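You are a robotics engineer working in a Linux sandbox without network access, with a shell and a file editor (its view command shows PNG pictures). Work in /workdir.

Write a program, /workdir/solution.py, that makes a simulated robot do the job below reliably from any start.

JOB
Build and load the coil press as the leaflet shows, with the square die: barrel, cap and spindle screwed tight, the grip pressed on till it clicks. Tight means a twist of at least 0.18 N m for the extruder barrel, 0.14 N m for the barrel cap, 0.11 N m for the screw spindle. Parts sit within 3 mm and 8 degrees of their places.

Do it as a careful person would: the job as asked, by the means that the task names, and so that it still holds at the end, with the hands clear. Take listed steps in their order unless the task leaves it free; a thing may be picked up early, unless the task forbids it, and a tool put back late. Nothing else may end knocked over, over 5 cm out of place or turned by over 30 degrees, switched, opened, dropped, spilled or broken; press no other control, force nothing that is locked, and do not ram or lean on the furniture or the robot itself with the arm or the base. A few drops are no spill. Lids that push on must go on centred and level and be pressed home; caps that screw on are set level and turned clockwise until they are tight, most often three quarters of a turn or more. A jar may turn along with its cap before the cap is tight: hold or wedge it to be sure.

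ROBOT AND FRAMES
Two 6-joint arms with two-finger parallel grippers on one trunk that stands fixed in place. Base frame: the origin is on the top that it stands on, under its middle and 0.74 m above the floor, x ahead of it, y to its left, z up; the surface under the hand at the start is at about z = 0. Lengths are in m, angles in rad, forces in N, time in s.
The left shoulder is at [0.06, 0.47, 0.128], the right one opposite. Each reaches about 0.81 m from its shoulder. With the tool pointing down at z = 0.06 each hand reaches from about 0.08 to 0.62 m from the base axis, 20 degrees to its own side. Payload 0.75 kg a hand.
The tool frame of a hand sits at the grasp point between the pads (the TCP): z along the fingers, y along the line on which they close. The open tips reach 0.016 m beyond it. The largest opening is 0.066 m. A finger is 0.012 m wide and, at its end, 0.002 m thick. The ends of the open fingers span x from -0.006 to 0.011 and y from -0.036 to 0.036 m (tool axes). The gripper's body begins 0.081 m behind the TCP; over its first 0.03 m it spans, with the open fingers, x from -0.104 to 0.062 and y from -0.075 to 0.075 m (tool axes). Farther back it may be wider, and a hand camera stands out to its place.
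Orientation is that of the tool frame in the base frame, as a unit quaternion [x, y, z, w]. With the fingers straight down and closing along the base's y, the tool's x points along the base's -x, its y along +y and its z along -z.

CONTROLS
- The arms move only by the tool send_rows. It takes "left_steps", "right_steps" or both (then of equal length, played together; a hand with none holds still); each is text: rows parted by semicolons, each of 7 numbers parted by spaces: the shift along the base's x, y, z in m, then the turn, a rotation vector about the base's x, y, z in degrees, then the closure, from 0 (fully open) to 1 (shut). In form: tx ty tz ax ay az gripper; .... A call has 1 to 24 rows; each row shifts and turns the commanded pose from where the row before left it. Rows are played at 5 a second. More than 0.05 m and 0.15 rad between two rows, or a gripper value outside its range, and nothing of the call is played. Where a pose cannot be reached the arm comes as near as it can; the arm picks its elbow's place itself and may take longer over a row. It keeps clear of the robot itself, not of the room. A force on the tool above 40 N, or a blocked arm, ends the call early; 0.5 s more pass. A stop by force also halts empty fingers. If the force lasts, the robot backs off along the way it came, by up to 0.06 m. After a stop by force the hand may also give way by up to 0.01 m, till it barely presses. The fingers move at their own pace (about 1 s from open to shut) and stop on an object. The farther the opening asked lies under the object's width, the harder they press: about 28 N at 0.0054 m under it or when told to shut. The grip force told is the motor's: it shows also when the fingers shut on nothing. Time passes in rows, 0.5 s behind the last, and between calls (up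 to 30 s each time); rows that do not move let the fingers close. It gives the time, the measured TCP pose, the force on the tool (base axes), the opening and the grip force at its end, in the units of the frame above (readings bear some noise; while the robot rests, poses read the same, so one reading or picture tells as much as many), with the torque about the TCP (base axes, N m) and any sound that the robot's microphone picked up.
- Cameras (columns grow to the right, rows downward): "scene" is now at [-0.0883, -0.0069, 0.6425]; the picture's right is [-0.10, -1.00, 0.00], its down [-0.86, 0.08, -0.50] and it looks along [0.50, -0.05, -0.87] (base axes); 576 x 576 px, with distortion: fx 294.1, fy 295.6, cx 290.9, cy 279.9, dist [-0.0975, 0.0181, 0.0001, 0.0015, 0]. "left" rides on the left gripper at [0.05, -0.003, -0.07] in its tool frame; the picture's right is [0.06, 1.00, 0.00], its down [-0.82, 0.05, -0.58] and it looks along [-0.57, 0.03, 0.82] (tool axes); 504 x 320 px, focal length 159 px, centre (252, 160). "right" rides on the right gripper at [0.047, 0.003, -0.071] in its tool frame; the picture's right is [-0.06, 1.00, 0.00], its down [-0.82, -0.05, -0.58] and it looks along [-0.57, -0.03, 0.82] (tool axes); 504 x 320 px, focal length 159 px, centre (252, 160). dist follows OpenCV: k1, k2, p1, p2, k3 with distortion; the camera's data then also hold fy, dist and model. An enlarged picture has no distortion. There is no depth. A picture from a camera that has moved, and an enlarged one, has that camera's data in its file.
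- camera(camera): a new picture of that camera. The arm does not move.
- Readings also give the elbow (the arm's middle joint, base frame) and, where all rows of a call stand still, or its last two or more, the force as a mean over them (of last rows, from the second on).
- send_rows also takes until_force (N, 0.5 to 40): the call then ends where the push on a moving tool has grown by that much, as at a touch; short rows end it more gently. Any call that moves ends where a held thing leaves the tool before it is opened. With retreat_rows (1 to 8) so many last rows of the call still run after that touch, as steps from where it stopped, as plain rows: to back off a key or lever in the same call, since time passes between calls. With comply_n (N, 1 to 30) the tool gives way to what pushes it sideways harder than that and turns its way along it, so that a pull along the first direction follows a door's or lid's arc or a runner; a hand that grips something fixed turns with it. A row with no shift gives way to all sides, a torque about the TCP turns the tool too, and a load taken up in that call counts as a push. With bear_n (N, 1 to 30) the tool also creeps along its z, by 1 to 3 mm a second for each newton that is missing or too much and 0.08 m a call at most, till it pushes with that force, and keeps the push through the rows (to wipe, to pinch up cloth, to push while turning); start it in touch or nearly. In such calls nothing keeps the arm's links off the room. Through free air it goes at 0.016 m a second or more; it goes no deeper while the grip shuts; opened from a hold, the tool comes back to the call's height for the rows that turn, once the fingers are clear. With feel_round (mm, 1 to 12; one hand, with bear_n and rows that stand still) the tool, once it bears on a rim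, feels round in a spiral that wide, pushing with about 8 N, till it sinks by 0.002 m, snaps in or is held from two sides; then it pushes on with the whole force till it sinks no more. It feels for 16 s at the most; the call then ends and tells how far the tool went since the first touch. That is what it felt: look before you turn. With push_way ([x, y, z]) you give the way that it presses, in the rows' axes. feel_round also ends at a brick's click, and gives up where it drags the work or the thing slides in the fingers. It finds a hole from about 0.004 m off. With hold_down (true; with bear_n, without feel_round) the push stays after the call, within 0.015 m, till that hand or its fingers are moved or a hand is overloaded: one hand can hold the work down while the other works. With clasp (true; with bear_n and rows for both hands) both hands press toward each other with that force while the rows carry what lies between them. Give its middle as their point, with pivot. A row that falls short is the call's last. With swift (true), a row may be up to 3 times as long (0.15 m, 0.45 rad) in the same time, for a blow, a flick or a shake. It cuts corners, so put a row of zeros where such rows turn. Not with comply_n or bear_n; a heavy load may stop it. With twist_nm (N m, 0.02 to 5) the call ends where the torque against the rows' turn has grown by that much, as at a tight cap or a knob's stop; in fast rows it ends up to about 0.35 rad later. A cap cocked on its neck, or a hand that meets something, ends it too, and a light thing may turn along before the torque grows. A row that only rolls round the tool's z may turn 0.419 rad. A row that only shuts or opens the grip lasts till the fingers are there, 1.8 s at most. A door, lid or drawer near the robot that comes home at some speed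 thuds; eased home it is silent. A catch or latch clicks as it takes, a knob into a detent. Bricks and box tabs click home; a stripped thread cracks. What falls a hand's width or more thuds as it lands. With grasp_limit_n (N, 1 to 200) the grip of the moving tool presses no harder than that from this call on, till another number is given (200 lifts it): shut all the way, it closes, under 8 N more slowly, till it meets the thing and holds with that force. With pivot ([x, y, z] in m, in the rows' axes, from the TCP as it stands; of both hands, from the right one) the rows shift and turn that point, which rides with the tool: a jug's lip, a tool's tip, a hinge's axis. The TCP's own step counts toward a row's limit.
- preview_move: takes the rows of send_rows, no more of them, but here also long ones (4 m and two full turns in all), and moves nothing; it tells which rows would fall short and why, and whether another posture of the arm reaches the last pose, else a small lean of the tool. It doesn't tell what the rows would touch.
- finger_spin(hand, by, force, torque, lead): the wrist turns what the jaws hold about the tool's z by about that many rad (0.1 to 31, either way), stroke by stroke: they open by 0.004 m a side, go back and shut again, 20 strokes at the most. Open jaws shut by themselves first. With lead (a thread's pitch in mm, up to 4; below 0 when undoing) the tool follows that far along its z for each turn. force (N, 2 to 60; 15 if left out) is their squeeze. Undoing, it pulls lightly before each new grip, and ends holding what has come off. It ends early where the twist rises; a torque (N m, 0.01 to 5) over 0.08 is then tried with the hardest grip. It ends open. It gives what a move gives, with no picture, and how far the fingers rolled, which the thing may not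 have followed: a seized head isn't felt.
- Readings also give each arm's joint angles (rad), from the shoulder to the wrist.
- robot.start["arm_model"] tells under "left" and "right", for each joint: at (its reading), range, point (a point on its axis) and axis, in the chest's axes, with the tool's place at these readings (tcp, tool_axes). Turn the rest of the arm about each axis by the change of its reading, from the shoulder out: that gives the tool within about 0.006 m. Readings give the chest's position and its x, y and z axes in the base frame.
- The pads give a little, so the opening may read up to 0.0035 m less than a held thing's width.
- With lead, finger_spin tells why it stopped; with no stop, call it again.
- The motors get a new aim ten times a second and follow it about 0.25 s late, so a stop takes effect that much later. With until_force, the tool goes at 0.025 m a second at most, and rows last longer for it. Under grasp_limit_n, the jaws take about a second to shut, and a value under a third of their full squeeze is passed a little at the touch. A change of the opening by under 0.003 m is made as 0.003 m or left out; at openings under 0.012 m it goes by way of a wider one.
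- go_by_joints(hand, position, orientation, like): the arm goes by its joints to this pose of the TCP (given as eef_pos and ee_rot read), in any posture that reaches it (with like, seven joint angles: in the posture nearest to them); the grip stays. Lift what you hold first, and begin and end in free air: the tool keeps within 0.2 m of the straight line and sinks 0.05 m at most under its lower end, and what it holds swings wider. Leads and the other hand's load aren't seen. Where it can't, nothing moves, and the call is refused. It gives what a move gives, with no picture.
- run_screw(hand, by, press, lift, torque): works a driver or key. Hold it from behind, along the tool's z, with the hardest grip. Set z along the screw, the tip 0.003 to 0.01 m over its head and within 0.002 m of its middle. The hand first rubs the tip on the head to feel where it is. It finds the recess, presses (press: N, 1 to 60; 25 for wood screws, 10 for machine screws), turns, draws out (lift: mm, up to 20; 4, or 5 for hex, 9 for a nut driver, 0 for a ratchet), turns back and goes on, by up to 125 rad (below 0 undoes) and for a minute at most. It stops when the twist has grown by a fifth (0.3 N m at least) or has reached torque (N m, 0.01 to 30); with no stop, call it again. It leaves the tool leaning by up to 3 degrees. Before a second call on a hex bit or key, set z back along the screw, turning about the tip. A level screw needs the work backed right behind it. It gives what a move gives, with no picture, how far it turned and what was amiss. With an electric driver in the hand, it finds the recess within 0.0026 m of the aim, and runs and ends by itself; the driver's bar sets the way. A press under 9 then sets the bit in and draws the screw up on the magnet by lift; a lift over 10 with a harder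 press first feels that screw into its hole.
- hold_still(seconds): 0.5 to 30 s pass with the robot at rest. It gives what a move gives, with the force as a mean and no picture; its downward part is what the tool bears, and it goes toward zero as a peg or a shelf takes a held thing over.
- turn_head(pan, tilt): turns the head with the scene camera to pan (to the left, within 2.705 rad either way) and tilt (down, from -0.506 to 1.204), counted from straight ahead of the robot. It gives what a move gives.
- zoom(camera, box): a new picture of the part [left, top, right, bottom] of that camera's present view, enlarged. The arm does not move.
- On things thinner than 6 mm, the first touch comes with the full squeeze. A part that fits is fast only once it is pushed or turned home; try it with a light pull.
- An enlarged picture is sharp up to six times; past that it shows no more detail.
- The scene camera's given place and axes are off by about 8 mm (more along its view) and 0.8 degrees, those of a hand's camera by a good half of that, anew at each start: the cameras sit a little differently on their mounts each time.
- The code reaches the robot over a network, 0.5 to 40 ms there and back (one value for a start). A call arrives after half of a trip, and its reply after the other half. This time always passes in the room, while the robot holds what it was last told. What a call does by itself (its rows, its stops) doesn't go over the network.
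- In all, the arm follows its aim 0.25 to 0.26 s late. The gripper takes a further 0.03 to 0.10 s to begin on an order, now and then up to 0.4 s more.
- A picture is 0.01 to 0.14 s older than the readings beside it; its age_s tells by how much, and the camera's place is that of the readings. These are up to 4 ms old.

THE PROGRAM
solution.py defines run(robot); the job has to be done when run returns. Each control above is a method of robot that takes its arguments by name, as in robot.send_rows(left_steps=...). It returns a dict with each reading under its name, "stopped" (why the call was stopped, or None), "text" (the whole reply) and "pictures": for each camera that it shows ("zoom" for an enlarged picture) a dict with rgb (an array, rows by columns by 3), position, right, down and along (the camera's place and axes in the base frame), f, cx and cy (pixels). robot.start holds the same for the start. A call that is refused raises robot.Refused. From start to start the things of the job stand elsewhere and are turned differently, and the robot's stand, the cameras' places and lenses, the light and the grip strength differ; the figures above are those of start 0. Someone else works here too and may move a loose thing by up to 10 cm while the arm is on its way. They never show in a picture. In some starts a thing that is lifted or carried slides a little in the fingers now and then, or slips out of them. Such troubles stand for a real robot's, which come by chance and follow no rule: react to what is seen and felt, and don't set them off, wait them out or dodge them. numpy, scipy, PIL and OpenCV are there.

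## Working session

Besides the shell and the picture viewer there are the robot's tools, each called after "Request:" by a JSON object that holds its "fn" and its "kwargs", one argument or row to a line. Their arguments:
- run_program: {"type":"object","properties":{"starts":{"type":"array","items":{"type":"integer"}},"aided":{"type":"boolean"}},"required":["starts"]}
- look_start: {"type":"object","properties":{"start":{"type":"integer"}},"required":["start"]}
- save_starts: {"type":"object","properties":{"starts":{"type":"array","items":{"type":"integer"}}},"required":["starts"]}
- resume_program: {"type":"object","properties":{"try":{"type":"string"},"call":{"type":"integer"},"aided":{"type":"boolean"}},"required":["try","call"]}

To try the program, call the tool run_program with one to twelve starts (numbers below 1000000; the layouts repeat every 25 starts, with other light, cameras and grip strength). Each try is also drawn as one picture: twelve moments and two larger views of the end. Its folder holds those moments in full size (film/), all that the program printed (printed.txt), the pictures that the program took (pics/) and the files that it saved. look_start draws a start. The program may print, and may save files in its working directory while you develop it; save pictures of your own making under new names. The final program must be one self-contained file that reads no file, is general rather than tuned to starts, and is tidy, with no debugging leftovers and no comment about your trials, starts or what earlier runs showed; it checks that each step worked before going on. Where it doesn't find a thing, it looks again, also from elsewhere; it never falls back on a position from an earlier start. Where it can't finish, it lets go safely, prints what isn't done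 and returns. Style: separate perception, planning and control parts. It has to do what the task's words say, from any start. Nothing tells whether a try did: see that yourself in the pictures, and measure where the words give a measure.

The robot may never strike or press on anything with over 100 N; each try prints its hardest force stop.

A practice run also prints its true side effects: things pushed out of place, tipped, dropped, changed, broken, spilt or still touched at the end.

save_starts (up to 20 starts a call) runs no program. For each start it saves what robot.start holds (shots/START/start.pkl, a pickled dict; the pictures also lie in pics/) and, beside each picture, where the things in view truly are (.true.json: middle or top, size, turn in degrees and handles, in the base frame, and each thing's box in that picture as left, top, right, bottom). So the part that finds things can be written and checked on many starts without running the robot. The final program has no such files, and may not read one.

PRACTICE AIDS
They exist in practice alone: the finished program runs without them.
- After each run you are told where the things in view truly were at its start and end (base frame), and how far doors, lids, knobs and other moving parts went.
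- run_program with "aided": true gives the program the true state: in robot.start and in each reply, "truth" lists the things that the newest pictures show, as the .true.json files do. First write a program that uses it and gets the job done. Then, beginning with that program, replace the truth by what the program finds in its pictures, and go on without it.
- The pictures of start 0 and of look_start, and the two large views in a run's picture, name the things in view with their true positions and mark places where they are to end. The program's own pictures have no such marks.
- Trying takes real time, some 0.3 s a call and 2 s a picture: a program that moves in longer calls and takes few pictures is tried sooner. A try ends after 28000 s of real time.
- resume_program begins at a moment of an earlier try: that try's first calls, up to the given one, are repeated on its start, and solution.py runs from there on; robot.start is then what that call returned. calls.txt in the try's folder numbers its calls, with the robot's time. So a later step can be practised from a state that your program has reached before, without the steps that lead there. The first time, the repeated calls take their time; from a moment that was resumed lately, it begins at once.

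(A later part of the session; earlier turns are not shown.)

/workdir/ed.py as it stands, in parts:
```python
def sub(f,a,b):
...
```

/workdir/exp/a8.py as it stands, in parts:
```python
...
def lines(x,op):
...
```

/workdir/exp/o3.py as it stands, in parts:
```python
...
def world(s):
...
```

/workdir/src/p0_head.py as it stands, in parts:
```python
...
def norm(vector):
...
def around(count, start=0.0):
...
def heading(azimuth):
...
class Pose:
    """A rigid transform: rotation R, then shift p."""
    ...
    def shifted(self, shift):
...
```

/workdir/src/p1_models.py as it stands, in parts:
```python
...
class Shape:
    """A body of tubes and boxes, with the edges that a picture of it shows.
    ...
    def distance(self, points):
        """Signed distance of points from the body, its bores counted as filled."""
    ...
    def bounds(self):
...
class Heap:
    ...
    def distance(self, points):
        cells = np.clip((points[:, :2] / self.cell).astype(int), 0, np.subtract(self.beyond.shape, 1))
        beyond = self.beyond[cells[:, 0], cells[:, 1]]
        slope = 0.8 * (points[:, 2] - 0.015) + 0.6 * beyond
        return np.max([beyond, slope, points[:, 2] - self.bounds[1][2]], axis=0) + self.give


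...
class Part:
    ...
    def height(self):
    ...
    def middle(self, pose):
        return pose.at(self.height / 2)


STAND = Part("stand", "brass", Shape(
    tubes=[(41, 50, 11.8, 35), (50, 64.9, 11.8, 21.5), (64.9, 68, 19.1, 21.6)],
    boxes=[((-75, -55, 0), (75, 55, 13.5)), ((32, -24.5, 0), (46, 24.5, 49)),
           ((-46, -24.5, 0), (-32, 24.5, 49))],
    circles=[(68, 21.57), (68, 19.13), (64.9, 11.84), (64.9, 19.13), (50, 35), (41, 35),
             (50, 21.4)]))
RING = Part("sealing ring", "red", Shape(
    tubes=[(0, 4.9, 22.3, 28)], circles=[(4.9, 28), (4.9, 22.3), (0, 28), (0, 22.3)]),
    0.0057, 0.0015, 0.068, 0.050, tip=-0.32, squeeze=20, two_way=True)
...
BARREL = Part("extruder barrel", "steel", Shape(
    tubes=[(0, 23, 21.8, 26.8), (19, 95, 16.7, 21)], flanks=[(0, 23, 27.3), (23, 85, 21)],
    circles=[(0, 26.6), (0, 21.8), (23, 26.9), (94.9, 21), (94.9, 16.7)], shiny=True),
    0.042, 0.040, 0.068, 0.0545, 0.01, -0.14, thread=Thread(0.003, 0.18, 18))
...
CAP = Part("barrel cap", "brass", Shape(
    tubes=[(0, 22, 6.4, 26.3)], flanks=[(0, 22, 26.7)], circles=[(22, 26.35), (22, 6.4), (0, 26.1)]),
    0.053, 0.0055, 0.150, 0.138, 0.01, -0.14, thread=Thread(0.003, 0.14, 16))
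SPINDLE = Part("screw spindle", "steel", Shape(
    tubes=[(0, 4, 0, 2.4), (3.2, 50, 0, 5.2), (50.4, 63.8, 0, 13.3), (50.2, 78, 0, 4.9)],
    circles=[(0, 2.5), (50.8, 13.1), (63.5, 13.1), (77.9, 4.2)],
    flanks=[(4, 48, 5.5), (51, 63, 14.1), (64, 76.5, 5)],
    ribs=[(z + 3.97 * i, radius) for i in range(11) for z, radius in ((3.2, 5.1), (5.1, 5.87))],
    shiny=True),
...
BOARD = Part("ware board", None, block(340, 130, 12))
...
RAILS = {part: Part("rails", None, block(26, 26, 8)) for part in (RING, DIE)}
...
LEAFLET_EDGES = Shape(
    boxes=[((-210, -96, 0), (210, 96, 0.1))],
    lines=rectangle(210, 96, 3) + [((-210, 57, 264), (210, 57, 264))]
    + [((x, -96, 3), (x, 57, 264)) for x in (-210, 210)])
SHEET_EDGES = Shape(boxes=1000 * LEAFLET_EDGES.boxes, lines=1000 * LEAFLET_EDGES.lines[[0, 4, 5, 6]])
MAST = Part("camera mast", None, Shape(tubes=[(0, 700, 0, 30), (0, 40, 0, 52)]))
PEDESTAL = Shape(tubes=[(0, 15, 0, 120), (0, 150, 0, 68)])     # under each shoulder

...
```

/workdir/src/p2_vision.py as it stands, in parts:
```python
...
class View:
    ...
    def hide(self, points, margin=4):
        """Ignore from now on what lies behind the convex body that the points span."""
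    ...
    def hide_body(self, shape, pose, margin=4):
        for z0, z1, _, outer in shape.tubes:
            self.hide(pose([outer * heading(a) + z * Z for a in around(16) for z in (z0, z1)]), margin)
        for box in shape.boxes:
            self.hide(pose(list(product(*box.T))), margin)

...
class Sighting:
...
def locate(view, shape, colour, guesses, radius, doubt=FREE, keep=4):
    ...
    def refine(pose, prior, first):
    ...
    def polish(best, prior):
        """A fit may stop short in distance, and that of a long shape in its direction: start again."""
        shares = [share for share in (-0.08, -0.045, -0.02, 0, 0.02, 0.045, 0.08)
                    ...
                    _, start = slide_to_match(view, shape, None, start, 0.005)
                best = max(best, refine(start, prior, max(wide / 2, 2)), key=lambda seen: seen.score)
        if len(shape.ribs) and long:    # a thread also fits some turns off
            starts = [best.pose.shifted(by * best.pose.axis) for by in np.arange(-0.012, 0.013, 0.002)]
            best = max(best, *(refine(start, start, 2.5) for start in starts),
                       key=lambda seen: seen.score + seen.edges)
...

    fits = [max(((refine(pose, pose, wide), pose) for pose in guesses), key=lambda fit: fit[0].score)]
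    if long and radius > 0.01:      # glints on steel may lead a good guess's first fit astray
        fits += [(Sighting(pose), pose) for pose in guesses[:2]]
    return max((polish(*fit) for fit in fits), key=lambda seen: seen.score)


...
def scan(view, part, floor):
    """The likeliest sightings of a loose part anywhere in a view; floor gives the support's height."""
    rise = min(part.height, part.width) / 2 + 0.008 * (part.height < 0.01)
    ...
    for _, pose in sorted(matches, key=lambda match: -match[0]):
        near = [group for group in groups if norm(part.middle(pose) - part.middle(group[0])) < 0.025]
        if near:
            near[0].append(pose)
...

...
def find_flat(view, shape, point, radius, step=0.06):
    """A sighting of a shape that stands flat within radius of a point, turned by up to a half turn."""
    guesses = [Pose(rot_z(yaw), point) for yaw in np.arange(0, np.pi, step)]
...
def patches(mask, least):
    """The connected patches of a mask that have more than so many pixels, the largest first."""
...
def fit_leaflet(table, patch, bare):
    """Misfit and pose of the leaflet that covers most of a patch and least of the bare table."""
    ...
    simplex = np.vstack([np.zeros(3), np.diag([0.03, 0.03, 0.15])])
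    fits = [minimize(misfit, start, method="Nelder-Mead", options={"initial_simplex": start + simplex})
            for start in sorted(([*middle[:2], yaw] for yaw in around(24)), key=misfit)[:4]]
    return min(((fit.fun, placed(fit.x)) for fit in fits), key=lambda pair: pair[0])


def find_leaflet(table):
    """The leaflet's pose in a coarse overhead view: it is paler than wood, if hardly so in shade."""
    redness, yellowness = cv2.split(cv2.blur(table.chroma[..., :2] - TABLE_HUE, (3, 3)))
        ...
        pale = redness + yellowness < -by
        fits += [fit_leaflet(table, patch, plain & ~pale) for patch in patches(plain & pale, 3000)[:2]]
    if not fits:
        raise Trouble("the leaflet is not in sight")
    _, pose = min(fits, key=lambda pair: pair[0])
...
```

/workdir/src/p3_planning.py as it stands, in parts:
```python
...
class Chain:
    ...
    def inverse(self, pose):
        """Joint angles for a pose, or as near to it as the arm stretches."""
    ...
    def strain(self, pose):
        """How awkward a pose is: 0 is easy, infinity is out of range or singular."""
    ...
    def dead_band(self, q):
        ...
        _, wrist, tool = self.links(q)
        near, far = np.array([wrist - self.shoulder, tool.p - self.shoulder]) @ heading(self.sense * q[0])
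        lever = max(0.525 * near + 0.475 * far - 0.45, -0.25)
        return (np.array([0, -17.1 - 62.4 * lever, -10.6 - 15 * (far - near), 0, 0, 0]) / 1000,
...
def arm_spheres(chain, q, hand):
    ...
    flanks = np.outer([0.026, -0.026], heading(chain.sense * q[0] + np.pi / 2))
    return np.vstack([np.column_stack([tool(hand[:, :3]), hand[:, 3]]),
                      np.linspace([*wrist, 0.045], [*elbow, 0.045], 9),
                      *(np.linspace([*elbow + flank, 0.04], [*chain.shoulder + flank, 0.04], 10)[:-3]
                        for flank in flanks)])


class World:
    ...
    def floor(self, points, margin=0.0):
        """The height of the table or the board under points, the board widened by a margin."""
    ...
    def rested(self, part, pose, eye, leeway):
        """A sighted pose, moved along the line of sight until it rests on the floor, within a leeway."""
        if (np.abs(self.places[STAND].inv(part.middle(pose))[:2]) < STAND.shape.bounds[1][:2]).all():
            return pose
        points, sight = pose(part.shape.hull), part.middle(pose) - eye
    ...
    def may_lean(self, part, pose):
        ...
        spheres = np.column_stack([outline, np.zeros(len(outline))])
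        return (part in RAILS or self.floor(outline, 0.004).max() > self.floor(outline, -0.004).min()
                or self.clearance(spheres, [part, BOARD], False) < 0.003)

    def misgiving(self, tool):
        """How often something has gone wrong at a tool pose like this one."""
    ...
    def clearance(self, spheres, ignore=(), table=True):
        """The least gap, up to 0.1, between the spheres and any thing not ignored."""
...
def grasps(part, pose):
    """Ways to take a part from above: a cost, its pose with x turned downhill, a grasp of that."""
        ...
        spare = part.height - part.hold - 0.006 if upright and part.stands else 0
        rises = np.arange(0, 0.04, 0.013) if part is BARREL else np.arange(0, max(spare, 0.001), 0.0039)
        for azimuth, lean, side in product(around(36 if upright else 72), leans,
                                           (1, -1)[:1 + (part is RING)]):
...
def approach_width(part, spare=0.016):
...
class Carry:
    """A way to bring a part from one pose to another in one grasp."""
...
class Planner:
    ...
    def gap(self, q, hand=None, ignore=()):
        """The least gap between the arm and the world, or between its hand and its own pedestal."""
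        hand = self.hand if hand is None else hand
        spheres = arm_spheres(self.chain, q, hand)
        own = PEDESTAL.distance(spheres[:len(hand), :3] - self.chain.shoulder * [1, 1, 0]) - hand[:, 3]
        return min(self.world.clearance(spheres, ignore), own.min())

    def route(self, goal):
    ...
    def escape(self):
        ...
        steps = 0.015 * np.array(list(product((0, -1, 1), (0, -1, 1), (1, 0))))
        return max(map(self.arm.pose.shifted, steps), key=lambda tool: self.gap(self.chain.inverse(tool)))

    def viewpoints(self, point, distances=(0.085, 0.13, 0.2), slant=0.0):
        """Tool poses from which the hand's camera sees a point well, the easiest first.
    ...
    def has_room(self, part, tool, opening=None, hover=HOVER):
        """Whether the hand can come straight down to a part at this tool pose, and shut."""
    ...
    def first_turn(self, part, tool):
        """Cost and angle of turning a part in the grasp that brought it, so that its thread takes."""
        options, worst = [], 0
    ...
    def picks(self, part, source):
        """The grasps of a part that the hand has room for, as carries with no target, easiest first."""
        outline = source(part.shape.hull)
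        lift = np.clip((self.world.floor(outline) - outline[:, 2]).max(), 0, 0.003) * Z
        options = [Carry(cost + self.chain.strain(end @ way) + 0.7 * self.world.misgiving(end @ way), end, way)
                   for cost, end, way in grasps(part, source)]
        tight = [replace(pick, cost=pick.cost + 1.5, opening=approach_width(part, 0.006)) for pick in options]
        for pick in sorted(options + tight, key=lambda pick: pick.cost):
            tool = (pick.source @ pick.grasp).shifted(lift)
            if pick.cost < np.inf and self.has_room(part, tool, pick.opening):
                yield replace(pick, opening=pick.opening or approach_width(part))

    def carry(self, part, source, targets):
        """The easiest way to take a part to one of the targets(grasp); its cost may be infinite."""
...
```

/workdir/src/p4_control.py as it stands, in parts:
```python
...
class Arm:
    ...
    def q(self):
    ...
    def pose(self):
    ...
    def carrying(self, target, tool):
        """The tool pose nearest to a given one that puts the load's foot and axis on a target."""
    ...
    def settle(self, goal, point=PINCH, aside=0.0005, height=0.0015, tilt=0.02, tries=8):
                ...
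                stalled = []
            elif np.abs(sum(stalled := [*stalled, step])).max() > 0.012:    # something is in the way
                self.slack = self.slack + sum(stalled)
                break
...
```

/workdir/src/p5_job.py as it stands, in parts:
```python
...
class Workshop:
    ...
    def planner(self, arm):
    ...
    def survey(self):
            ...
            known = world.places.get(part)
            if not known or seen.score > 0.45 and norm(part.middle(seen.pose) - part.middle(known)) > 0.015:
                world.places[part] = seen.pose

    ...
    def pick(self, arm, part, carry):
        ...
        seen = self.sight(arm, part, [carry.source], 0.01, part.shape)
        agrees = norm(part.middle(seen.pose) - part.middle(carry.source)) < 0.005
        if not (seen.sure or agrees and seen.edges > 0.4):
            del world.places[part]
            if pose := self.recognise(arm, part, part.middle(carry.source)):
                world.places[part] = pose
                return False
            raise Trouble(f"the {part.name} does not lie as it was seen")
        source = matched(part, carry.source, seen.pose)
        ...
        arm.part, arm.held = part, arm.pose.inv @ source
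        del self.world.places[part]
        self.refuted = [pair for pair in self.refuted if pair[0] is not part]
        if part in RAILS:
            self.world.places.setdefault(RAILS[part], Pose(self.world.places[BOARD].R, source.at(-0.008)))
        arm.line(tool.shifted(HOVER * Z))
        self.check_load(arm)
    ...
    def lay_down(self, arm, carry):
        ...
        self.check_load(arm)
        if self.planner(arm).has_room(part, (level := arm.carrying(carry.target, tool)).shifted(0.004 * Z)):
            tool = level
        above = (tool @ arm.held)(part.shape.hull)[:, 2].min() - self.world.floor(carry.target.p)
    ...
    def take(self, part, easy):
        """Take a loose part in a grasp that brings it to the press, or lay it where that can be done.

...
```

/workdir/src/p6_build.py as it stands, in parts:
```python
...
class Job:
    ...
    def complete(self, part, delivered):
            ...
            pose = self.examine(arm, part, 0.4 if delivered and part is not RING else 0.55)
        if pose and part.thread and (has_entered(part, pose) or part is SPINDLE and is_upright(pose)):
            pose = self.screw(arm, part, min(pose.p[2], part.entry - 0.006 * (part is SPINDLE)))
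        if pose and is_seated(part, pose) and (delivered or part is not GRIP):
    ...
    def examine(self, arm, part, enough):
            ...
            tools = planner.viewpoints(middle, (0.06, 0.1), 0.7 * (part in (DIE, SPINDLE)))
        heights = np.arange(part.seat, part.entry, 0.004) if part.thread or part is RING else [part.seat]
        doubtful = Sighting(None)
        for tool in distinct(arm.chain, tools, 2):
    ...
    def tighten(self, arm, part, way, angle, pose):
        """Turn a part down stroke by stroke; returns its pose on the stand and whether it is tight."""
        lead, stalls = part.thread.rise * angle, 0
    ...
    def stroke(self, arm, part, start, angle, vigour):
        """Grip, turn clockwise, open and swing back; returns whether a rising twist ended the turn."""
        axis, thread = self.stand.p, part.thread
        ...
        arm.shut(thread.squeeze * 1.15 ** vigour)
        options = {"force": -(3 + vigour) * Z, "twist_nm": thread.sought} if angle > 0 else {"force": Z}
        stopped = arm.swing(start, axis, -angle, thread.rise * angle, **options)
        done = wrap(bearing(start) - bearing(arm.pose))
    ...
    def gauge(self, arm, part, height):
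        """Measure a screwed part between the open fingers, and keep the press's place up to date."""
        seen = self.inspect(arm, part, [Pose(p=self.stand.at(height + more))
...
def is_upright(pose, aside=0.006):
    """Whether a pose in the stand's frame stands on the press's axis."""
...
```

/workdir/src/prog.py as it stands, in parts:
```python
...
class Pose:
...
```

```bash
cd /workdir; cat > /tmp/e.py <<'E'
from ed import *
f='p1_models.py'
sub(f,'''        cells = np.clip((points[:, :2] / self.cell).astype(int), 0, np.subtract(self.beyond.shape, 1))
        beyond = self.beyond[cells[:, 0], cells[:, 1]]
''','''        cells = (points[:, :2] / self.cell).astype(int).clip(0, np.subtract(self.beyond.shape, 1))
        beyond = self.beyond[cells[:, 0], cells[:, 1]]
''')
sub(f,'''    tubes=[(0, 22, 6.4, 26.3)], flanks=[(0, 22, 26.7)], circles=[(22, 26.35), (22, 6.4), (0, 26.1)]),
''','''    tubes=[(0, 22, 6.4, 26.3)], flanks=[(0, 22, 26.7)],
    circles=[(22, 26.35), (22, 6.4), (0, 26.1)]),
''')
sub(f,'''SHEET_EDGES = Shape(boxes=1000 * LEAFLET_EDGES.boxes, lines=1000 * LEAFLET_EDGES.lines[[0, 4, 5, 6]])
''','''SHEET_EDGES = Shape(
    boxes=1000 * LEAFLET_EDGES.boxes, lines=1000 * LEAFLET_EDGES.lines[[0, 4, 5, 6]])
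''')
f='p2_vision.py'
sub(f,'''            self.hide(pose([outer * heading(a) + z * Z for a in around(16) for z in (z0, z1)]), margin)
''','''            rims = [outer * heading(a) + z * Z for a in around(16) for z in (z0, z1)]
            self.hide(pose(rims), margin)
''')
sub(f,'"""A fit may stop short in distance, and that of a long shape in its direction: start again."""','"""Start again, as a fit may stop short in distance or, if long, in its direction."""')
sub(f,'''                best = max(best, refine(start, prior, max(wide / 2, 2)), key=lambda seen: seen.score)
''','''                again = refine(start, prior, max(wide / 2, 2))
                best = max(best, again, key=lambda seen: seen.score)
''')
sub(f,'''            starts = [best.pose.shifted(by * best.pose.axis) for by in np.arange(-0.012, 0.013, 0.002)]
''','''            starts = [best.pose.shifted(0.002 * k * best.pose.axis) for k in range(-6, 7)]
''')
sub(f,'''    fits = [max(((refine(pose, pose, wide), pose) for pose in guesses), key=lambda fit: fit[0].score)]
''','''    fits = [max(((refine(pose, pose, wide), pose) for pose in guesses),
                key=lambda fit: fit[0].score)]
''')
sub(f,'"""The likeliest sightings of a loose part anywhere in a view; floor gives the support\'s height."""','"""The likeliest sightings of a loose part in a view; floor gives the support\'s height."""')
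sub(f,'''        near = [group for group in groups if norm(part.middle(pose) - part.middle(group[0])) < 0.025]
''','''        near = [group for group in groups if part.apart(pose, group[0]) < 0.025]
''')
sub('p1_models.py','''        return pose.at(self.height / 2)
''','''        return pose.at(self.height / 2)

    def apart(self, pose, other):
        """How far its middles in two poses are from each other."""
        return norm(self.middle(pose) - self.middle(other))
''')
sub(f,'"""A sighting of a shape that stands flat within radius of a point, turned by up to a half turn."""','"""A sighting of a shape that stands flat within radius of a point, turned any way."""')
sub(f,'''    fits = [minimize(misfit, start, method="Nelder-Mead", options={"initial_simplex": start + simplex})
            for start in sorted(([*middle[:2], yaw] for yaw in around(24)), key=misfit)[:4]]
''','''    fits = [minimize(misfit, start, method="Nelder-Mead",
                     options={"initial_simplex": start + simplex})
            for start in sorted(([*middle[:2], yaw] for yaw in around(24)), key=misfit)[:4]]
''')
sub(f,'"""The leaflet\'s pose in a coarse overhead view: it is paler than wood, if hardly so in shade."""','"""The leaflet\'s pose in a coarse overhead view: it is paler than wood, in shade hardly so."""')
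sub(f,'''        fits += [fit_leaflet(table, patch, plain & ~pale) for patch in patches(plain & pale, 3000)[:2]]
''','''        fits += [fit_leaflet(table, patch, plain & ~pale)
                 for patch in patches(plain & pale, 3000)[:2]]
''')
f='p3_planning.py'
sub(f,'''        near, far = np.array([wrist - self.shoulder, tool.p - self.shoulder]) @ heading(self.sense * q[0])
''','''        near, far = (np.array([wrist, tool.p]) - self.shoulder) @ heading(self.sense * q[0])
''')
sub(f,'''    return np.vstack([np.column_stack([tool(hand[:, :3]), hand[:, 3]]),
                      np.linspace([*wrist, 0.045], [*elbow, 0.045], 9),
                      *(np.linspace([*elbow + flank, 0.04], [*chain.shoulder + flank, 0.04], 10)[:-3]
                        for flank in flanks)])
''','''    upper_arm = [np.linspace([*elbow + flank, 0.04], [*chain.shoulder + flank, 0.04], 10)[:-3]
                 for flank in flanks]
    return np.vstack([np.column_stack([tool(hand[:, :3]), hand[:, 3]]),
                      np.linspace([*wrist, 0.045], [*elbow, 0.045], 9), *upper_arm])
''')
sub(f,'''        """A sighted pose, moved along the line of sight until it rests on the floor, within a leeway."""
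        if (np.abs(self.places[STAND].inv(part.middle(pose))[:2]) < STAND.shape.bounds[1][:2]).all():
''','''        """A sighted pose, moved along the line of sight to within a leeway of the floor."""
        if (np.abs(self.places[STAND].inv(part.middle(pose))) < STAND.shape.bounds[1])[:2].all():
''')
sub(f,'''        return (part in RAILS or self.floor(outline, 0.004).max() > self.floor(outline, -0.004).min()
                or self.clearance(spheres, [part, BOARD], False) < 0.003)
''','''        at_edge = self.floor(outline, 0.004).max() > self.floor(outline, -0.004).min()
        return part in RAILS or at_edge or self.clearance(spheres, [part, BOARD], False) < 0.003
''')
sub(f,'''        rises = np.arange(0, 0.04, 0.013) if part is BARREL else np.arange(0, max(spare, 0.001), 0.0039)
''','''        rises = np.arange(0, *((0.04, 0.013) if part is BARREL else (max(spare, 0.001), 0.0039)))
''')
sub(f,'''        """The least gap between the arm and the world, or between its hand and its own pedestal."""
        hand = self.hand if hand is None else hand
        spheres = arm_spheres(self.chain, q, hand)
        own = PEDESTAL.distance(spheres[:len(hand), :3] - self.chain.shoulder * [1, 1, 0]) - hand[:, 3]
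        return min(self.world.clearance(spheres, ignore), own.min())
''','''        """The least gap between the arm and the world, or between its hand and its pedestal."""
        hand = self.hand if hand is None else hand
        spheres = arm_spheres(self.chain, q, hand)
        own = PEDESTAL.distance(spheres[:len(hand), :3] - self.chain.shoulder * [1, 1, 0])
        return min(self.world.clearance(spheres, ignore), (own - hand[:, 3]).min())
''')
sub(f,'''        return max(map(self.arm.pose.shifted, steps), key=lambda tool: self.gap(self.chain.inverse(tool)))
''','''        return max(map(self.arm.pose.shifted, steps),
                   key=lambda tool: self.gap(self.chain.inverse(tool)))
''')
sub(f,'"""Cost and angle of turning a part in the grasp that brought it, so that its thread takes."""','"""Cost and angle of turning a part in the grasp that brought it, till its thread takes."""')
sub(f,'''        """The grasps of a part that the hand has room for, as carries with no target, easiest first."""
''','''        """The grasps that the hand has room for, as carries with no target, the easiest first."""
''')
sub(f,'''        options = [Carry(cost + self.chain.strain(end @ way) + 0.7 * self.world.misgiving(end @ way), end, way)
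                   for cost, end, way in grasps(part, source)]
        tight = [replace(pick, cost=pick.cost + 1.5, opening=approach_width(part, 0.006)) for pick in options]
        for pick in sorted(options + tight, key=lambda pick: pick.cost):
            tool = (pick.source @ pick.grasp).shifted(lift)
            if pick.cost < np.inf and self.has_room(part, tool, pick.opening):
                yield replace(pick, opening=pick.opening or approach_width(part))
''','''        options = []
        for cost, end, way in grasps(part, source):
            cost += self.chain.strain(end @ way) + 0.7 * self.world.misgiving(end @ way)
            options += [Carry(cost + extra, end, way, opening=approach_width(part, spare))
                        for extra, spare in ((0, 0.016), (1.5, 0.006)) if cost < np.inf]
        for pick in sorted(options, key=lambda pick: pick.cost):
            if self.has_room(part, (pick.source @ pick.grasp).shifted(lift), pick.opening):
                yield pick
''')
sub('p4_control.py','''            elif np.abs(sum(stalled := [*stalled, step])).max() > 0.012:    # something is in the way
''','''            elif np.abs(sum(stalled := [*stalled, step])).max() > 0.012:    # it is blocked
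''')
f='p5_job.py'
sub(f,'''            if not known or seen.score > 0.45 and norm(part.middle(seen.pose) - part.middle(known)) > 0.015:
''','''            if not known or seen.score > 0.45 and part.apart(seen.pose, known) > 0.015:
''')
sub(f,'norm(part.middle(seen.pose) - part.middle(carry.source)) < 0.005','part.apart(seen.pose, carry.source) < 0.005')
sub(f,'''        del self.world.places[part]
        self.refuted = [pair for pair in self.refuted if pair[0] is not part]
        if part in RAILS:
            self.world.places.setdefault(RAILS[part], Pose(self.world.places[BOARD].R, source.at(-0.008)))
''','''        del world.places[part]
        self.refuted = [pair for pair in self.refuted if pair[0] is not part]
        if part in RAILS:
            world.places.setdefault(RAILS[part], Pose(world.places[BOARD].R, source.at(-0.008)))
''')
sub(f,'''        if self.planner(arm).has_room(part, (level := arm.carrying(carry.target, tool)).shifted(0.004 * Z)):
''','''        level = arm.carrying(carry.target, tool)
        if self.planner(arm).has_room(part, level.shifted(0.004 * Z)):
''')
sub(f,'"""Take a loose part in a grasp that brings it to the press, or lay it where that can be done.','"""Take a loose part in a grasp that reaches the press, or lay it where one does.')
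f='p6_build.py'
sub(f,'''        if pose and part.thread and (has_entered(part, pose) or part is SPINDLE and is_upright(pose)):
''','''        if pose and (part.thread and has_entered(part, pose)
                     or part is SPINDLE and is_upright(pose)):
''')
sub(f,'''        heights = np.arange(part.seat, part.entry, 0.004) if part.thread or part is RING else [part.seat]
''','''        may_stick = part.thread or part is RING
        heights = np.arange(part.seat, part.entry, 0.004) if may_stick else [part.seat]
''')
sub(f,'"""Turn a part down stroke by stroke; returns its pose on the stand and whether it is tight."""','"""Turn a part down stroke by stroke; returns its pose and whether it is tight."""')
sub(f,'"""Grip, turn clockwise, open and swing back; returns whether a rising twist ended the turn."""','"""Grip, turn clockwise, open and swing back; returns whether the twist ended the turn."""')
sub(f,'''        options = {"force": -(3 + vigour) * Z, "twist_nm": thread.sought} if angle > 0 else {"force": Z}
''','''        inward = {"force": -(3 + vigour) * Z, "twist_nm": thread.sought}
        options = inward if angle > 0 else {"force": Z}
''')
sub(f,'"""Measure a screwed part between the open fingers, and keep the press\'s place up to date."""','"""Measure a screwed part between the open fingers, and by it the press\'s place."""')
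E
PYTHONPATH=. python /tmp/e.py; python build.py x; awk 'length>100 {print FILENAME":"FNR": "$0}' src/p[0-9]_*.py; python -c "import solution"; cat src/dv.py | head -20; wc solution.py
```

```text
"""Practice helpers."""
import pickle,glob,json,time,sys,os
from prog import *
np.set_printoptions(precision=2, suppress=True, linewidth=200)
def draw(v,shape,pose,im=None,k=1.5,col=(0,255,0)):
    if im is None: im=cv2.resize(v.rgb[:,:,::-1],None,fx=k,fy=k,interpolation=cv2.INTER_CUBIC)
    _,U,_=edges_in_picture(v,shape,pose,4)
    for u,s in zip(U,v.shows(U)):
        if np.abs(u).max()<5000: cv2.circle(im,tuple(int(x) for x in ((u+.5)*k-.5)*16),11,col if s else (255,0,255),-1,cv2.LINE_AA,4)
    return im
def crop(v,shape,pose,size=380,txt=''):
    u=v.project(pose(shape.hull)); c=(u.max(0)+u.min(0))/2; k=float(np.clip(size/(np.ptp(u,axis=0).max()*1.25),0.7,5))
    im=draw(v,shape,pose,k=k); im=cv2.getRectSubPix(im,(size,size),tuple(float(x) for x in np.clip(c*k,0,np.array(im.shape[1::-1])-1)))
    cv2.putText(im,txt,(3,13),0,0.42,(0,255,255),1,cv2.LINE_AA); return im
def mont(ims,nc,f='view/a.png'):
    ims=list(ims)
    while len(ims)%nc: ims.append(ims[0]*0)
    cv2.imwrite('/workdir/'+f,np.vstack([np.hstack(ims[i:i+nc]) for i in range(0,len(ims),nc)]))
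def dims(views,poses,make,prm,free,colour=None):
    """Fit shape dimensions and poses together."""
  2417  14115 118162 solution.py
```

Request:
{"fn": "run_program", "kwargs": {
  "starts": [1000,1001,1002,1003,1004,1005,1006,1007,1008,1009,1010,1011]
}}

```text
start 1000: the program ran to its end; ended at 1620 s after 704 calls; force stops 0; side effects: none; picture: runs/064_start1000/film.png
truly, at the start (base frame, m): extruder stand middle [0.53, -0.075, 0.046], turned 90.0 degrees; sealing ring middle [0.49, -0.345, 0.023], turned 90.0 degrees; square die middle [0.58, -0.295, 0.023], turned 90.0 degrees; terracotta clay plug middle [0.366, 0.052, 0.018], turned -136.0 degrees; white clay plug middle [0.351, 0.119, 0.016], turned 93.0 degrees; extruder piston middle [0.573, 0.119, 0.022], turned -99.0 degrees; extruder barrel middle [0.436, -0.255, 0.037], turned -52.0 degrees; barrel cap middle [0.395, -0.042, 0.023], turned 157.0 degrees; screw spindle middle [0.446, 0.288, 0.012], turned 10.0 degrees; black hand grip middle [0.549, 0.269, 0.021], turned 152.0 degrees; coil press leaflet middle [0.207, -0.02, 0.133], turned 91.0 degrees; coil press ware board middle [0.51, -0.075, 0.02], turned 90.0 degrees; strap die middle [0.58, -0.225, 0.023], turned 90.0 degrees; teal t-shirt middle [0.382, 0.415, 0.035], its own corners (two of the hem, then the upper outer ends) [[0.462, 0.409, 0.002], [0.383, 0.389, 0.001], [0.364, 0.513, 0.001], [0.442, 0.341, 0.003]], the middle of its top edge [0.289, 0.467, 0.002], 18% lying open; round die middle [0.58, -0.365, 0.023], turned 90.0 degrees
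truly, at the end (base frame, m): extruder stand middle [0.527, -0.075, 0.046], turned 92.0 degrees; sealing ring middle [0.527, -0.076, 0.064], turned 71.0 degrees; terracotta clay plug middle [0.526, -0.076, 0.098], turned 130.0 degrees; white clay plug middle [0.527, -0.076, 0.122], turned -28.0 degrees; extruder piston middle [0.526, -0.075, 0.144], turned 158.0 degrees; extruder barrel middle [0.527, -0.075, 0.114], turned -12.0 degrees; barrel cap middle [0.527, -0.075, 0.161], turned -50.0 degrees; screw spindle middle [0.527, -0.075, 0.193], turned -179.0 degrees; black hand grip middle [0.527, -0.075, 0.227], turned -21.0 degrees; blue towel middle [0.322, -0.541, 0.019], its own corners [[0.266, -0.623, 0.001], [0.216, -0.476, 0.002], [0.312, -0.466, 0.029], [0.437, -0.581, 0.001]], 25% lying open; teal t-shirt middle [0.382, 0.415, 0.035], its own corners (two of the hem, then the upper outer ends) [[0.462, 0.409, 0.002], [0.383, 0.389, 0.001], [0.364, 0.513, 0.001], [0.442, 0.341, 0.003]], the middle of its top edge [0.289, 0.467, 0.002], 18% lying open; folded teal t-shirt middle [0.546, 0.668, 0.031], turned 91.0 degrees; folded teal t-shirt middle [0.537, 0.663, 0.01], turned 89.0 degrees; round die middle [0.58, -0.366, 0.023], turned 90.0 degrees
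The sealing ring is in place.
The square die is in place.
The extruder barrel is down and turns no more under a twist of 0.23 N m.
The extruder barrel is in place.
The terracotta clay plug is in place.
The white clay plug is in place.
The extruder piston is in place.
The barrel cap is down and turns no more under a twist of 0.18 N m.
The barrel cap is in place.
The screw spindle is down and turns no more under a twist of 0.14 N m.
The screw spindle is in place.
The black hand grip is in place.
The coil press is built and loaded.

start 1001: the program ran to its end; ended at 2564 s after 1185 calls; force stops 0; side effects: none; picture: runs/064_start1001/film.png
truly, at the start (base frame, m): extruder stand middle [0.53, -0.075, 0.046], turned 90.0 degrees; sealing ring middle [0.49, -0.345, 0.023], turned 90.0 degrees; square die middle [0.58, -0.295, 0.023], turned 90.0 degrees; terracotta clay plug middle [0.393, -0.024, 0.024], turned 55.0 degrees; white clay plug middle [0.508, 0.122, 0.024], turned -124.0 degrees; extruder piston middle [0.399, 0.106, 0.022], turned 153.0 degrees; extruder barrel middle [0.399, -0.265, 0.036], turned -172.0 degrees; barrel cap middle [0.667, 0.171, 0.011], turned 81.0 degrees; screw spindle middle [0.618, 0.256, 0.021], turned 129.0 degrees; black hand grip middle [0.49, 0.22, 0.022], turned -23.0 degrees; coil press leaflet middle [0.213, -0.087, 0.133], turned 90.0 degrees; coil press ware board middle [0.51, -0.075, 0.02], turned 90.0 degrees; strap die middle [0.58, -0.225, 0.023], turned 90.0 degrees; round die middle [0.58, -0.365, 0.023], turned 90.0 degrees; teal t-shirt middle [0.382, 0.415, 0.035], its own corners (two of the hem, then the upper outer ends) [[0.462, 0.409, 0.002], [0.383, 0.389, 0.001], [0.364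, 0.513, 0.001], [0.442, 0.341, 0.003]], the middle of its top edge [0.289, 0.467, 0.002], 18% lying open; blue towel middle [0.322, -0.541, 0.019], its own corners [[0.266, -0.623, 0.001], [0.216, -0.476, 0.002], [0.312, -0.466, 0.029], [0.437, -0.581, 0.001]], 25% lying open
truly, at the end (base frame, m): extruder stand middle [0.53, -0.075, 0.046], turned 90.0 degrees; sealing ring middle [0.531, -0.076, 0.064], turned 86.0 degrees; terracotta clay plug middle [0.529, -0.075, 0.098], turned 8.0 degrees; white clay plug middle [0.531, -0.074, 0.122], turned 175.0 degrees; extruder piston middle [0.529, -0.075, 0.144], turned 95.0 degrees; extruder barrel middle [0.53, -0.075, 0.114], turned 63.0 degrees; barrel cap middle [0.53, -0.075, 0.162], turned -103.0 degrees; screw spindle middle [0.53, -0.075, 0.193], turned -165.0 degrees; black hand grip middle [0.431, -0.121, 0.04], turned -32.0 degrees; blue towel middle [0.322, -0.541, 0.019], its own corners [[0.266, -0.623, 0.001], [0.216, -0.476, 0.002], [0.312, -0.466, 0.029], [0.437, -0.581, 0.001]], 25% lying open; teal t-shirt middle [0.382, 0.415, 0.035], its own corners (two of the hem, then the upper outer ends) [[0.462, 0.409, 0.002], [0.383, 0.389, 0.001], [0.364, 0.513, 0.001], [0.442, 0.341, 0.003]], the middle of its top edge [0.289, 0.467, 0.002], 18% lying open; folded teal t-shirt middle [0.546, 0.668, 0.031], turned 91.0 degrees; folded teal t-shirt middle [0.537, 0.663, 0.01], turned 89.0 degrees; round die middle [0.58, -0.365, 0.023], turned 90.0 degrees
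The sealing ring is in place.
The square die stayed on the rim.
Trouble: the square die sat awry in the fingers.
The square die is in place.
The extruder barrel is down and turns no more under a twist of 0.23 N m.
The extruder barrel is in place.
The terracotta clay plug is in place.
The white clay plug is in place.
The extruder piston is in place.
The barrel cap is down and turns no more under a twist of 0.18 N m.
The barrel cap is in place.
Trouble: stopped in row 6 (right hand): the held thing left the tool; the commanded pose is now the measured one.
Trouble: the screw spindle slipped out of the fingers.
The screw spindle is down and turns no more under a twist of 0.14 N m.
The screw spindle is in place.
Trouble: stopped in row 14 (right hand): the held thing left the tool; the commanded pose is now the measured one.
Trouble: the black hand grip slipped out of the fingers.
Trouble: the black hand grip is not where it was seen.
Trouble: the black hand grip is not where it was seen.
Trouble: the black hand grip is not where it was seen.
Trouble: the black hand grip is not where it was seen.
Trouble: the black hand grip is not where it was seen.
Trouble: the black hand grip is not where it was seen.
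Trouble: the black hand grip is not where it was seen.
Trouble: the black hand grip is not where it was seen.
Trouble: the black hand grip is not where it was seen.
Trouble: the black hand grip is not where it was seen.
Trouble: the black hand grip is not where it was seen.
Trouble: the black hand grip does not lie as it was seen.
Trouble: the black hand grip does not lie as it was seen.
Trouble: the black hand grip does not lie as it was seen.
Stopped: the black hand grip could not be built in. Not built in: black hand grip.

start 1002: the program ran to its end; ended at 1701 s after 738 calls; force stops 0; side effects: none; picture: runs/064_start1002/film.png
truly, at the start (base frame, m): extruder stand middle [0.53, -0.075, 0.046], turned 90.0 degrees; sealing ring middle [0.49, -0.345, 0.023], turned 90.0 degrees; square die middle [0.58, -0.295, 0.023], turned 90.0 degrees; terracotta clay plug middle [0.674, 0.051, 0.012], turned 25.0 degrees; white clay plug middle [0.403, -0.118, 0.024], turned 106.0 degrees; extruder piston middle [0.609, 0.042, 0.022], turned -149.0 degrees; extruder barrel middle [0.388, -0.328, 0.035], turned 101.0 degrees; barrel cap middle [0.481, 0.144, 0.023], turned 107.0 degrees; screw spindle middle [0.522, 0.29, 0.018], turned 60.0 degrees; black hand grip middle [0.628, 0.271, 0.02], turned -41.0 degrees; coil press leaflet middle [0.244, -0.032, 0.133], turned 93.0 degrees; coil press ware board middle [0.51, -0.075, 0.02], turned 90.0 degrees; strap die middle [0.58, -0.225, 0.023], turned 90.0 degrees; teal t-shirt middle [0.382, 0.415, 0.035], its own corners (two of the hem, then the upper outer ends) [[0.462, 0.409, 0.002], [0.383, 0.389, 0.001], [0.364, 0.513, 0.001], [0.442, 0.341, 0.003]], the middle of its top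 edge [0.289, 0.467, 0.002], 18% lying open; round die middle [0.58, -0.365, 0.023], turned 90.0 degrees
truly, at the end (base frame, m): extruder stand middle [0.527, -0.075, 0.046], turned 92.0 degrees; sealing ring middle [0.526, -0.075, 0.064], turned 147.0 degrees; terracotta clay plug middle [0.527, -0.076, 0.098], turned -84.0 degrees; white clay plug middle [0.528, -0.076, 0.122], turned 4.0 degrees; extruder piston middle [0.526, -0.075, 0.144], turned 116.0 degrees; extruder barrel middle [0.527, -0.075, 0.114], turned 41.0 degrees; barrel cap middle [0.527, -0.075, 0.161], turned -104.0 degrees; screw spindle middle [0.527, -0.075, 0.193], turned -155.0 degrees; black hand grip middle [0.527, -0.075, 0.227], turned -46.0 degrees; blue towel middle [0.322, -0.541, 0.019], its own corners [[0.266, -0.623, 0.001], [0.216, -0.476, 0.002], [0.312, -0.466, 0.029], [0.437, -0.581, 0.001]], 25% lying open; teal t-shirt middle [0.382, 0.415, 0.035], its own corners (two of the hem, then the upper outer ends) [[0.462, 0.409, 0.002], [0.383, 0.389, 0.001], [0.364, 0.513, 0.001], [0.442, 0.341, 0.003]], the middle of its top edge [0.289, 0.467, 0.002], 18% lying open; folded teal t-shirt middle [0.546, 0.668, 0.031], turned 91.0 degrees; folded teal t-shirt middle [0.537, 0.663, 0.01], turned 89.0 degrees; round die middle [0.58, -0.366, 0.023], turned 90.0 degrees
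The sealing ring is in place.
The square die is in place.
The extruder barrel is down and turns no more under a twist of 0.23 N m.
The extruder barrel is in place.
The terracotta clay plug is in place.
The white clay plug is in place.
The extruder piston is in place.
The barrel cap is down and turns no more under a twist of 0.18 N m.
The barrel cap is in place.
The screw spindle is down and turns no more under a twist of 0.14 N m.
The screw spindle is in place.
The black hand grip is in place.
The coil press is built and loaded.

start 1003: the program ran to its end; ended at 50 s after 45 calls; force stops 0; side effects: none; picture: runs/064_start1003/film.png
truly, at the start (base frame, m): extruder stand middle [0.531, -0.073, 0.046], turned 88.0 degrees; sealing ring middle [0.482, -0.342, 0.023], turned 88.0 degrees; square die middle [0.574, -0.295, 0.023], turned 88.0 degrees; terracotta clay plug middle [0.598, 0.073, 0.024], turned -154.0 degrees; white clay plug middle [0.43, 0.003, 0.024], turned 12.0 degrees; extruder piston middle [0.424, 0.062, 0.022], turned 95.0 degrees; extruder barrel middle [0.374, -0.284, 0.033], turned 148.0 degrees; barrel cap middle [0.499, 0.068, 0.023], turned 78.0 degrees; screw spindle middle [0.59, 0.272, 0.017], turned 106.0 degrees; black hand grip middle [0.529, 0.195, 0.022], turned -36.0 degrees; coil press leaflet middle [0.231, -0.064, 0.133], turned 88.0 degrees; folded teal t-shirt middle [0.545, 0.668, 0.031], turned 91.0 degrees; folded teal t-shirt middle [0.537, 0.663, 0.01], turned 89.0 degrees; strap die middle [0.576, -0.225, 0.023], turned 88.0 degrees; coil press ware board middle [0.511, -0.073, 0.02], turned 88.0 degrees; round die middle [0.571, -0.365, 0.023], turned 88.0 degrees
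truly, at the end (base frame, m): extruder stand middle [0.531, -0.073, 0.046], turned 88.0 degrees; sealing ring middle [0.482, -0.342, 0.023], turned 88.0 degrees; square die middle [0.574, -0.295, 0.023], turned 88.0 degrees; terracotta clay plug middle [0.598, 0.073, 0.024], turned -154.0 degrees; white clay plug middle [0.43, 0.003, 0.024], turned 12.0 degrees; extruder piston middle [0.424, 0.062, 0.022], turned 95.0 degrees; extruder barrel middle [0.374, -0.284, 0.033], turned 148.0 degrees; barrel cap middle [0.499, 0.068, 0.023], turned 78.0 degrees; screw spindle middle [0.59, 0.272, 0.017], turned 106.0 degrees; black hand grip middle [0.529, 0.195, 0.022], turned -36.0 degrees; blue towel middle [0.323, -0.541, 0.019], its own corners [[0.266, -0.623, 0.001], [0.216, -0.476, 0.002], [0.312, -0.466, 0.029], [0.437, -0.581, 0.001]], 25% lying open; teal t-shirt middle [0.382, 0.415, 0.035], its own corners (two of the hem, then the upper outer ends) [[0.462, 0.409, 0.002], [0.383, 0.389, 0.001], [0.364, 0.513, 0.001], [0.442, 0.342, 0.003]], the middle of its top edge [0.289, 0.467, 0.002], 18% lying open; folded teal t-shirt middle [0.545, 0.668, 0.031], turned 91.0 degrees; folded teal t-shirt middle [0.537, 0.663, 0.01], turned 89.0 degrees; round die middle [0.571, -0.365, 0.023], turned 88.0 degrees
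Trouble: the stand is not in sight.
Trouble: the stand is not in sight.
Trouble: the stand is not in sight.
Stopped: the work place could not be made out. Not built in: sealing ring, square die, extruder barrel, terracotta clay plug, white clay plug, extruder piston, barrel cap, screw spindle, black hand grip.

start 1004: the program ran to its end; ended at 1875 s after 888 calls; force stops 0; side effects: none; picture: runs/064_start1004/film.png
truly, at the start (base frame, m): extruder stand middle [0.547, -0.071, 0.046], turned 91.0 degrees; sealing ring middle [0.512, -0.342, 0.023], turned 91.0 degrees; square die middle [0.601, -0.29, 0.023], turned 91.0 degrees; terracotta clay plug middle [0.435, -0.033, 0.024], turned 168.0 degrees; white clay plug middle [0.61, 0.038, 0.024], turned 93.0 degrees; extruder piston middle [0.538, 0.117, 0.022], turned -100.0 degrees; extruder barrel middle [0.368, -0.244, 0.025], turned -171.0 degrees; barrel cap middle [0.415, 0.087, 0.023], turned 151.0 degrees; screw spindle middle [0.341, 0.164, 0.012], turned -111.0 degrees; black hand grip middle [0.594, 0.261, 0.022], turned 106.0 degrees; coil press leaflet middle [0.233, -0.094, 0.133], turned 91.0 degrees; coil press ware board middle [0.527, -0.072, 0.02], turned 91.0 degrees; teal t-shirt middle [0.382, 0.415, 0.035], its own corners (two of the hem, then the upper outer ends) [[0.462, 0.409, 0.002], [0.383, 0.389, 0.001], [0.364, 0.513, 0.001], [0.442, 0.341, 0.003]], the middle of its top edge [0.289, 0.467, 0.002], 18% lying open; strap die middle [0.599, -0.22, 0.023], turned 91.0 degrees; blue towel middle [0.322, -0.541, 0.019], its own corners [[0.266, -0.623, 0.001], [0.216, -0.476, 0.002], [0.312, -0.466, 0.029], [0.437, -0.581, 0.001]], 25% lying open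; round die middle [0.602, -0.36, 0.023], turned 91.0 degrees
truly, at the end (base frame, m): extruder stand middle [0.544, -0.073, 0.046], turned 92.0 degrees; sealing ring middle [0.543, -0.073, 0.064], turned 8.0 degrees; terracotta clay plug middle [0.543, -0.074, 0.098], turned 118.0 degrees; white clay plug middle [0.544, -0.073, 0.122], turned -17.0 degrees; extruder piston middle [0.543, -0.073, 0.144], turned -170.0 degrees; extruder barrel middle [0.544, -0.073, 0.114], turned -44.0 degrees; barrel cap middle [0.544, -0.073, 0.161], turned -21.0 degrees; screw spindle middle [0.544, -0.073, 0.193], turned 147.0 degrees; black hand grip middle [0.544, -0.073, 0.227], turned 52.0 degrees; blue towel middle [0.322, -0.541, 0.019], its own corners [[0.266, -0.623, 0.001], [0.216, -0.476, 0.002], [0.312, -0.466, 0.029], [0.437, -0.581, 0.001]], 25% lying open; teal t-shirt middle [0.382, 0.415, 0.035], its own corners (two of the hem, then the upper outer ends) [[0.462, 0.409, 0.002], [0.383, 0.389, 0.001], [0.364, 0.513, 0.001], [0.442, 0.341, 0.003]], the middle of its top edge [0.289, 0.467, 0.002], 18% lying open; folded teal t-shirt middle [0.546, 0.668, 0.031], turned 91.0 degrees; folded teal t-shirt middle [0.537, 0.663, 0.01], turned 89.0 degrees
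The sealing ring is in place.
The square die is in place.
The extruder barrel is down and turns no more under a twist of 0.23 N m.
The extruder barrel is in place.
The terracotta clay plug is in place.
The white clay plug is in place.
Trouble: the extruder piston is not where it was seen.
The extruder piston is in place.
The barrel cap is down and turns no more under a twist of 0.18 N m.
The barrel cap is in place.
The screw spindle is down and turns no more under a twist of 0.14 N m.
The screw spindle is in place.
The black hand grip is in place.
The coil press is built and loaded.

start 1005: the program ran to its end; ended at 2126 s after 898 calls; force stops 2, the hardest at 40 N; side effects: none; picture: runs/064_start1005/film.png
truly, at the start (base frame, m): extruder stand middle [0.535, -0.034, 0.046], turned -88.0 degrees; sealing ring middle [0.49, -0.345, 0.023], turned 90.0 degrees; square die middle [0.58, -0.295, 0.023], turned 90.0 degrees; terracotta clay plug middle [0.477, 0.115, 0.024], turned -91.0 degrees; white clay plug middle [0.418, 0.052, 0.024], turned -167.0 degrees; extruder piston middle [0.577, 0.155, 0.022], turned 178.0 degrees; extruder barrel middle [0.395, -0.325, 0.036], turned 139.0 degrees; barrel cap middle [0.651, 0.135, 0.02], turned 180.0 degrees; screw spindle middle [0.356, 0.158, 0.012], turned -133.0 degrees; black hand grip middle [0.385, 0.237, 0.022], turned 5.0 degrees; coil press leaflet middle [0.23, -0.075, 0.133], turned 90.0 degrees; coil press ware board middle [0.51, -0.075, 0.02], turned 90.0 degrees; strap die middle [0.58, -0.225, 0.023], turned 90.0 degrees; teal t-shirt middle [0.382, 0.415, 0.035], its own corners (two of the hem, then the upper outer ends) [[0.462, 0.409, 0.002], [0.383, 0.389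, 0.001], [0.364, 0.513, 0.001], [0.442, 0.342, 0.003]], the middle of its top edge [0.289, 0.467, 0.002], 18% lying open; blue towel middle [0.323, -0.541, 0.019], its own corners [[0.266, -0.623, 0.001], [0.216, -0.476, 0.002], [0.312, -0.466, 0.029], [0.437, -0.581, 0.001]], 25% lying open
truly, at the end (base frame, m): extruder stand middle [0.533, -0.037, 0.046], turned -89.0 degrees; sealing ring middle [0.533, -0.036, 0.064], turned -4.0 degrees; terracotta clay plug middle [0.532, -0.038, 0.098], turned -40.0 degrees; white clay plug middle [0.533, -0.037, 0.122], turned -106.0 degrees; extruder piston middle [0.533, -0.036, 0.144], turned -149.0 degrees; extruder barrel middle [0.533, -0.037, 0.114], turned 76.0 degrees; barrel cap middle [0.533, -0.037, 0.161], turned -2.0 degrees; screw spindle middle [0.533, -0.037, 0.193], turned 89.0 degrees; black hand grip middle [0.533, -0.037, 0.227], turned -104.0 degrees; blue towel middle [0.323, -0.541, 0.019], its own corners [[0.266, -0.623, 0.001], [0.216, -0.476, 0.002], [0.312, -0.466, 0.029], [0.437, -0.581, 0.001]], 25% lying open; teal t-shirt middle [0.382, 0.415, 0.035], its own corners (two of the hem, then the upper outer ends) [[0.462, 0.409, 0.002], [0.383, 0.389, 0.001], [0.364, 0.513, 0.001], [0.442, 0.342, 0.003]], the middle of its top edge [0.289, 0.467, 0.002], 18% lying open; folded teal t-shirt middle [0.545, 0.668, 0.031], turned 91.0 degrees; folded teal t-shirt middle [0.537, 0.663, 0.01], turned 89.0 degrees; round die middle [0.579, -0.366, 0.023], turned 90.0 degrees
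The sealing ring is in place.
The square die is in place.
The extruder barrel is down and turns no more before the fingers slip.
The extruder barrel is in place.
Trouble: the terracotta clay plug is not where it was seen.
The terracotta clay plug is in place.
The white clay plug is in place.
The extruder piston is in place.
Trouble: stopped in row 3 (left hand): the force on the tool passed its limit at 40 N (the readings are from after the stop); the commanded pose is now the measured one.
Trouble: stopped in row 4 (left hand): the force on the tool passed its limit at 40 N (the readings are from after the stop); the commanded pose is now the measured one.
The barrel cap is down and turns no more under a twist of 0.18 N m.
The barrel cap is in place.
Trouble: the fingers missed the screw spindle.
Trouble: the screw spindle slipped out of the fingers.
Trouble: the screw spindle slipped out of the fingers.
Trouble: the fingers missed the screw spindle.
The screw spindle is down and turns no more under a twist of 0.14 N m.
The screw spindle is in place.
The black hand grip is in place.
The coil press is built and loaded.

start 1006: the program ran to its end; ended at 1714 s after 785 calls; force stops 1, the hardest at 40 N; side effects: none; picture: runs/064_start1006/film.png
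truly, at the start (base frame, m): extruder stand middle [0.549, -0.059, 0.046], turned 88.0 degrees; sealing ring middle [0.497, -0.327, 0.023], turned 88.0 degrees; square die middle [0.589, -0.281, 0.023], turned 88.0 degrees; terracotta clay plug middle [0.41, 0.117, 0.024], turned -86.0 degrees; white clay plug middle [0.381, 0.053, 0.016], turned 87.0 degrees; extruder piston middle [0.638, 0.101, 0.022], turned 121.0 degrees; extruder barrel middle [0.444, -0.225, 0.037], turned 72.0 degrees; barrel cap middle [0.53, 0.118, 0.023], turned -16.0 degrees; screw spindle middle [0.533, 0.296, 0.016], turned 112.0 degrees; black hand grip middle [0.601, 0.228, 0.022], turned -64.0 degrees; coil press leaflet middle [0.23, -0.022, 0.133], turned 80.0 degrees; teal t-shirt middle [0.382, 0.415, 0.035], its own corners (two of the hem, then the upper outer ends) [[0.462, 0.409, 0.002], [0.383, 0.389, 0.001], [0.364, 0.513, 0.001], [0.442, 0.341, 0.003]], the middle of its top edge [0.289, 0.467, 0.002], 18% lying open; coil press ware board middle [0.529, -0.058, 0.02], turned 88.0 degrees; folded teal t-shirt middle [0.546, 0.668, 0.031], turned 91.0 degrees; strap die middle [0.592, -0.211, 0.023], turned 88.0 degrees; folded teal t-shirt middle [0.537, 0.663, 0.01], turned 89.0 degrees
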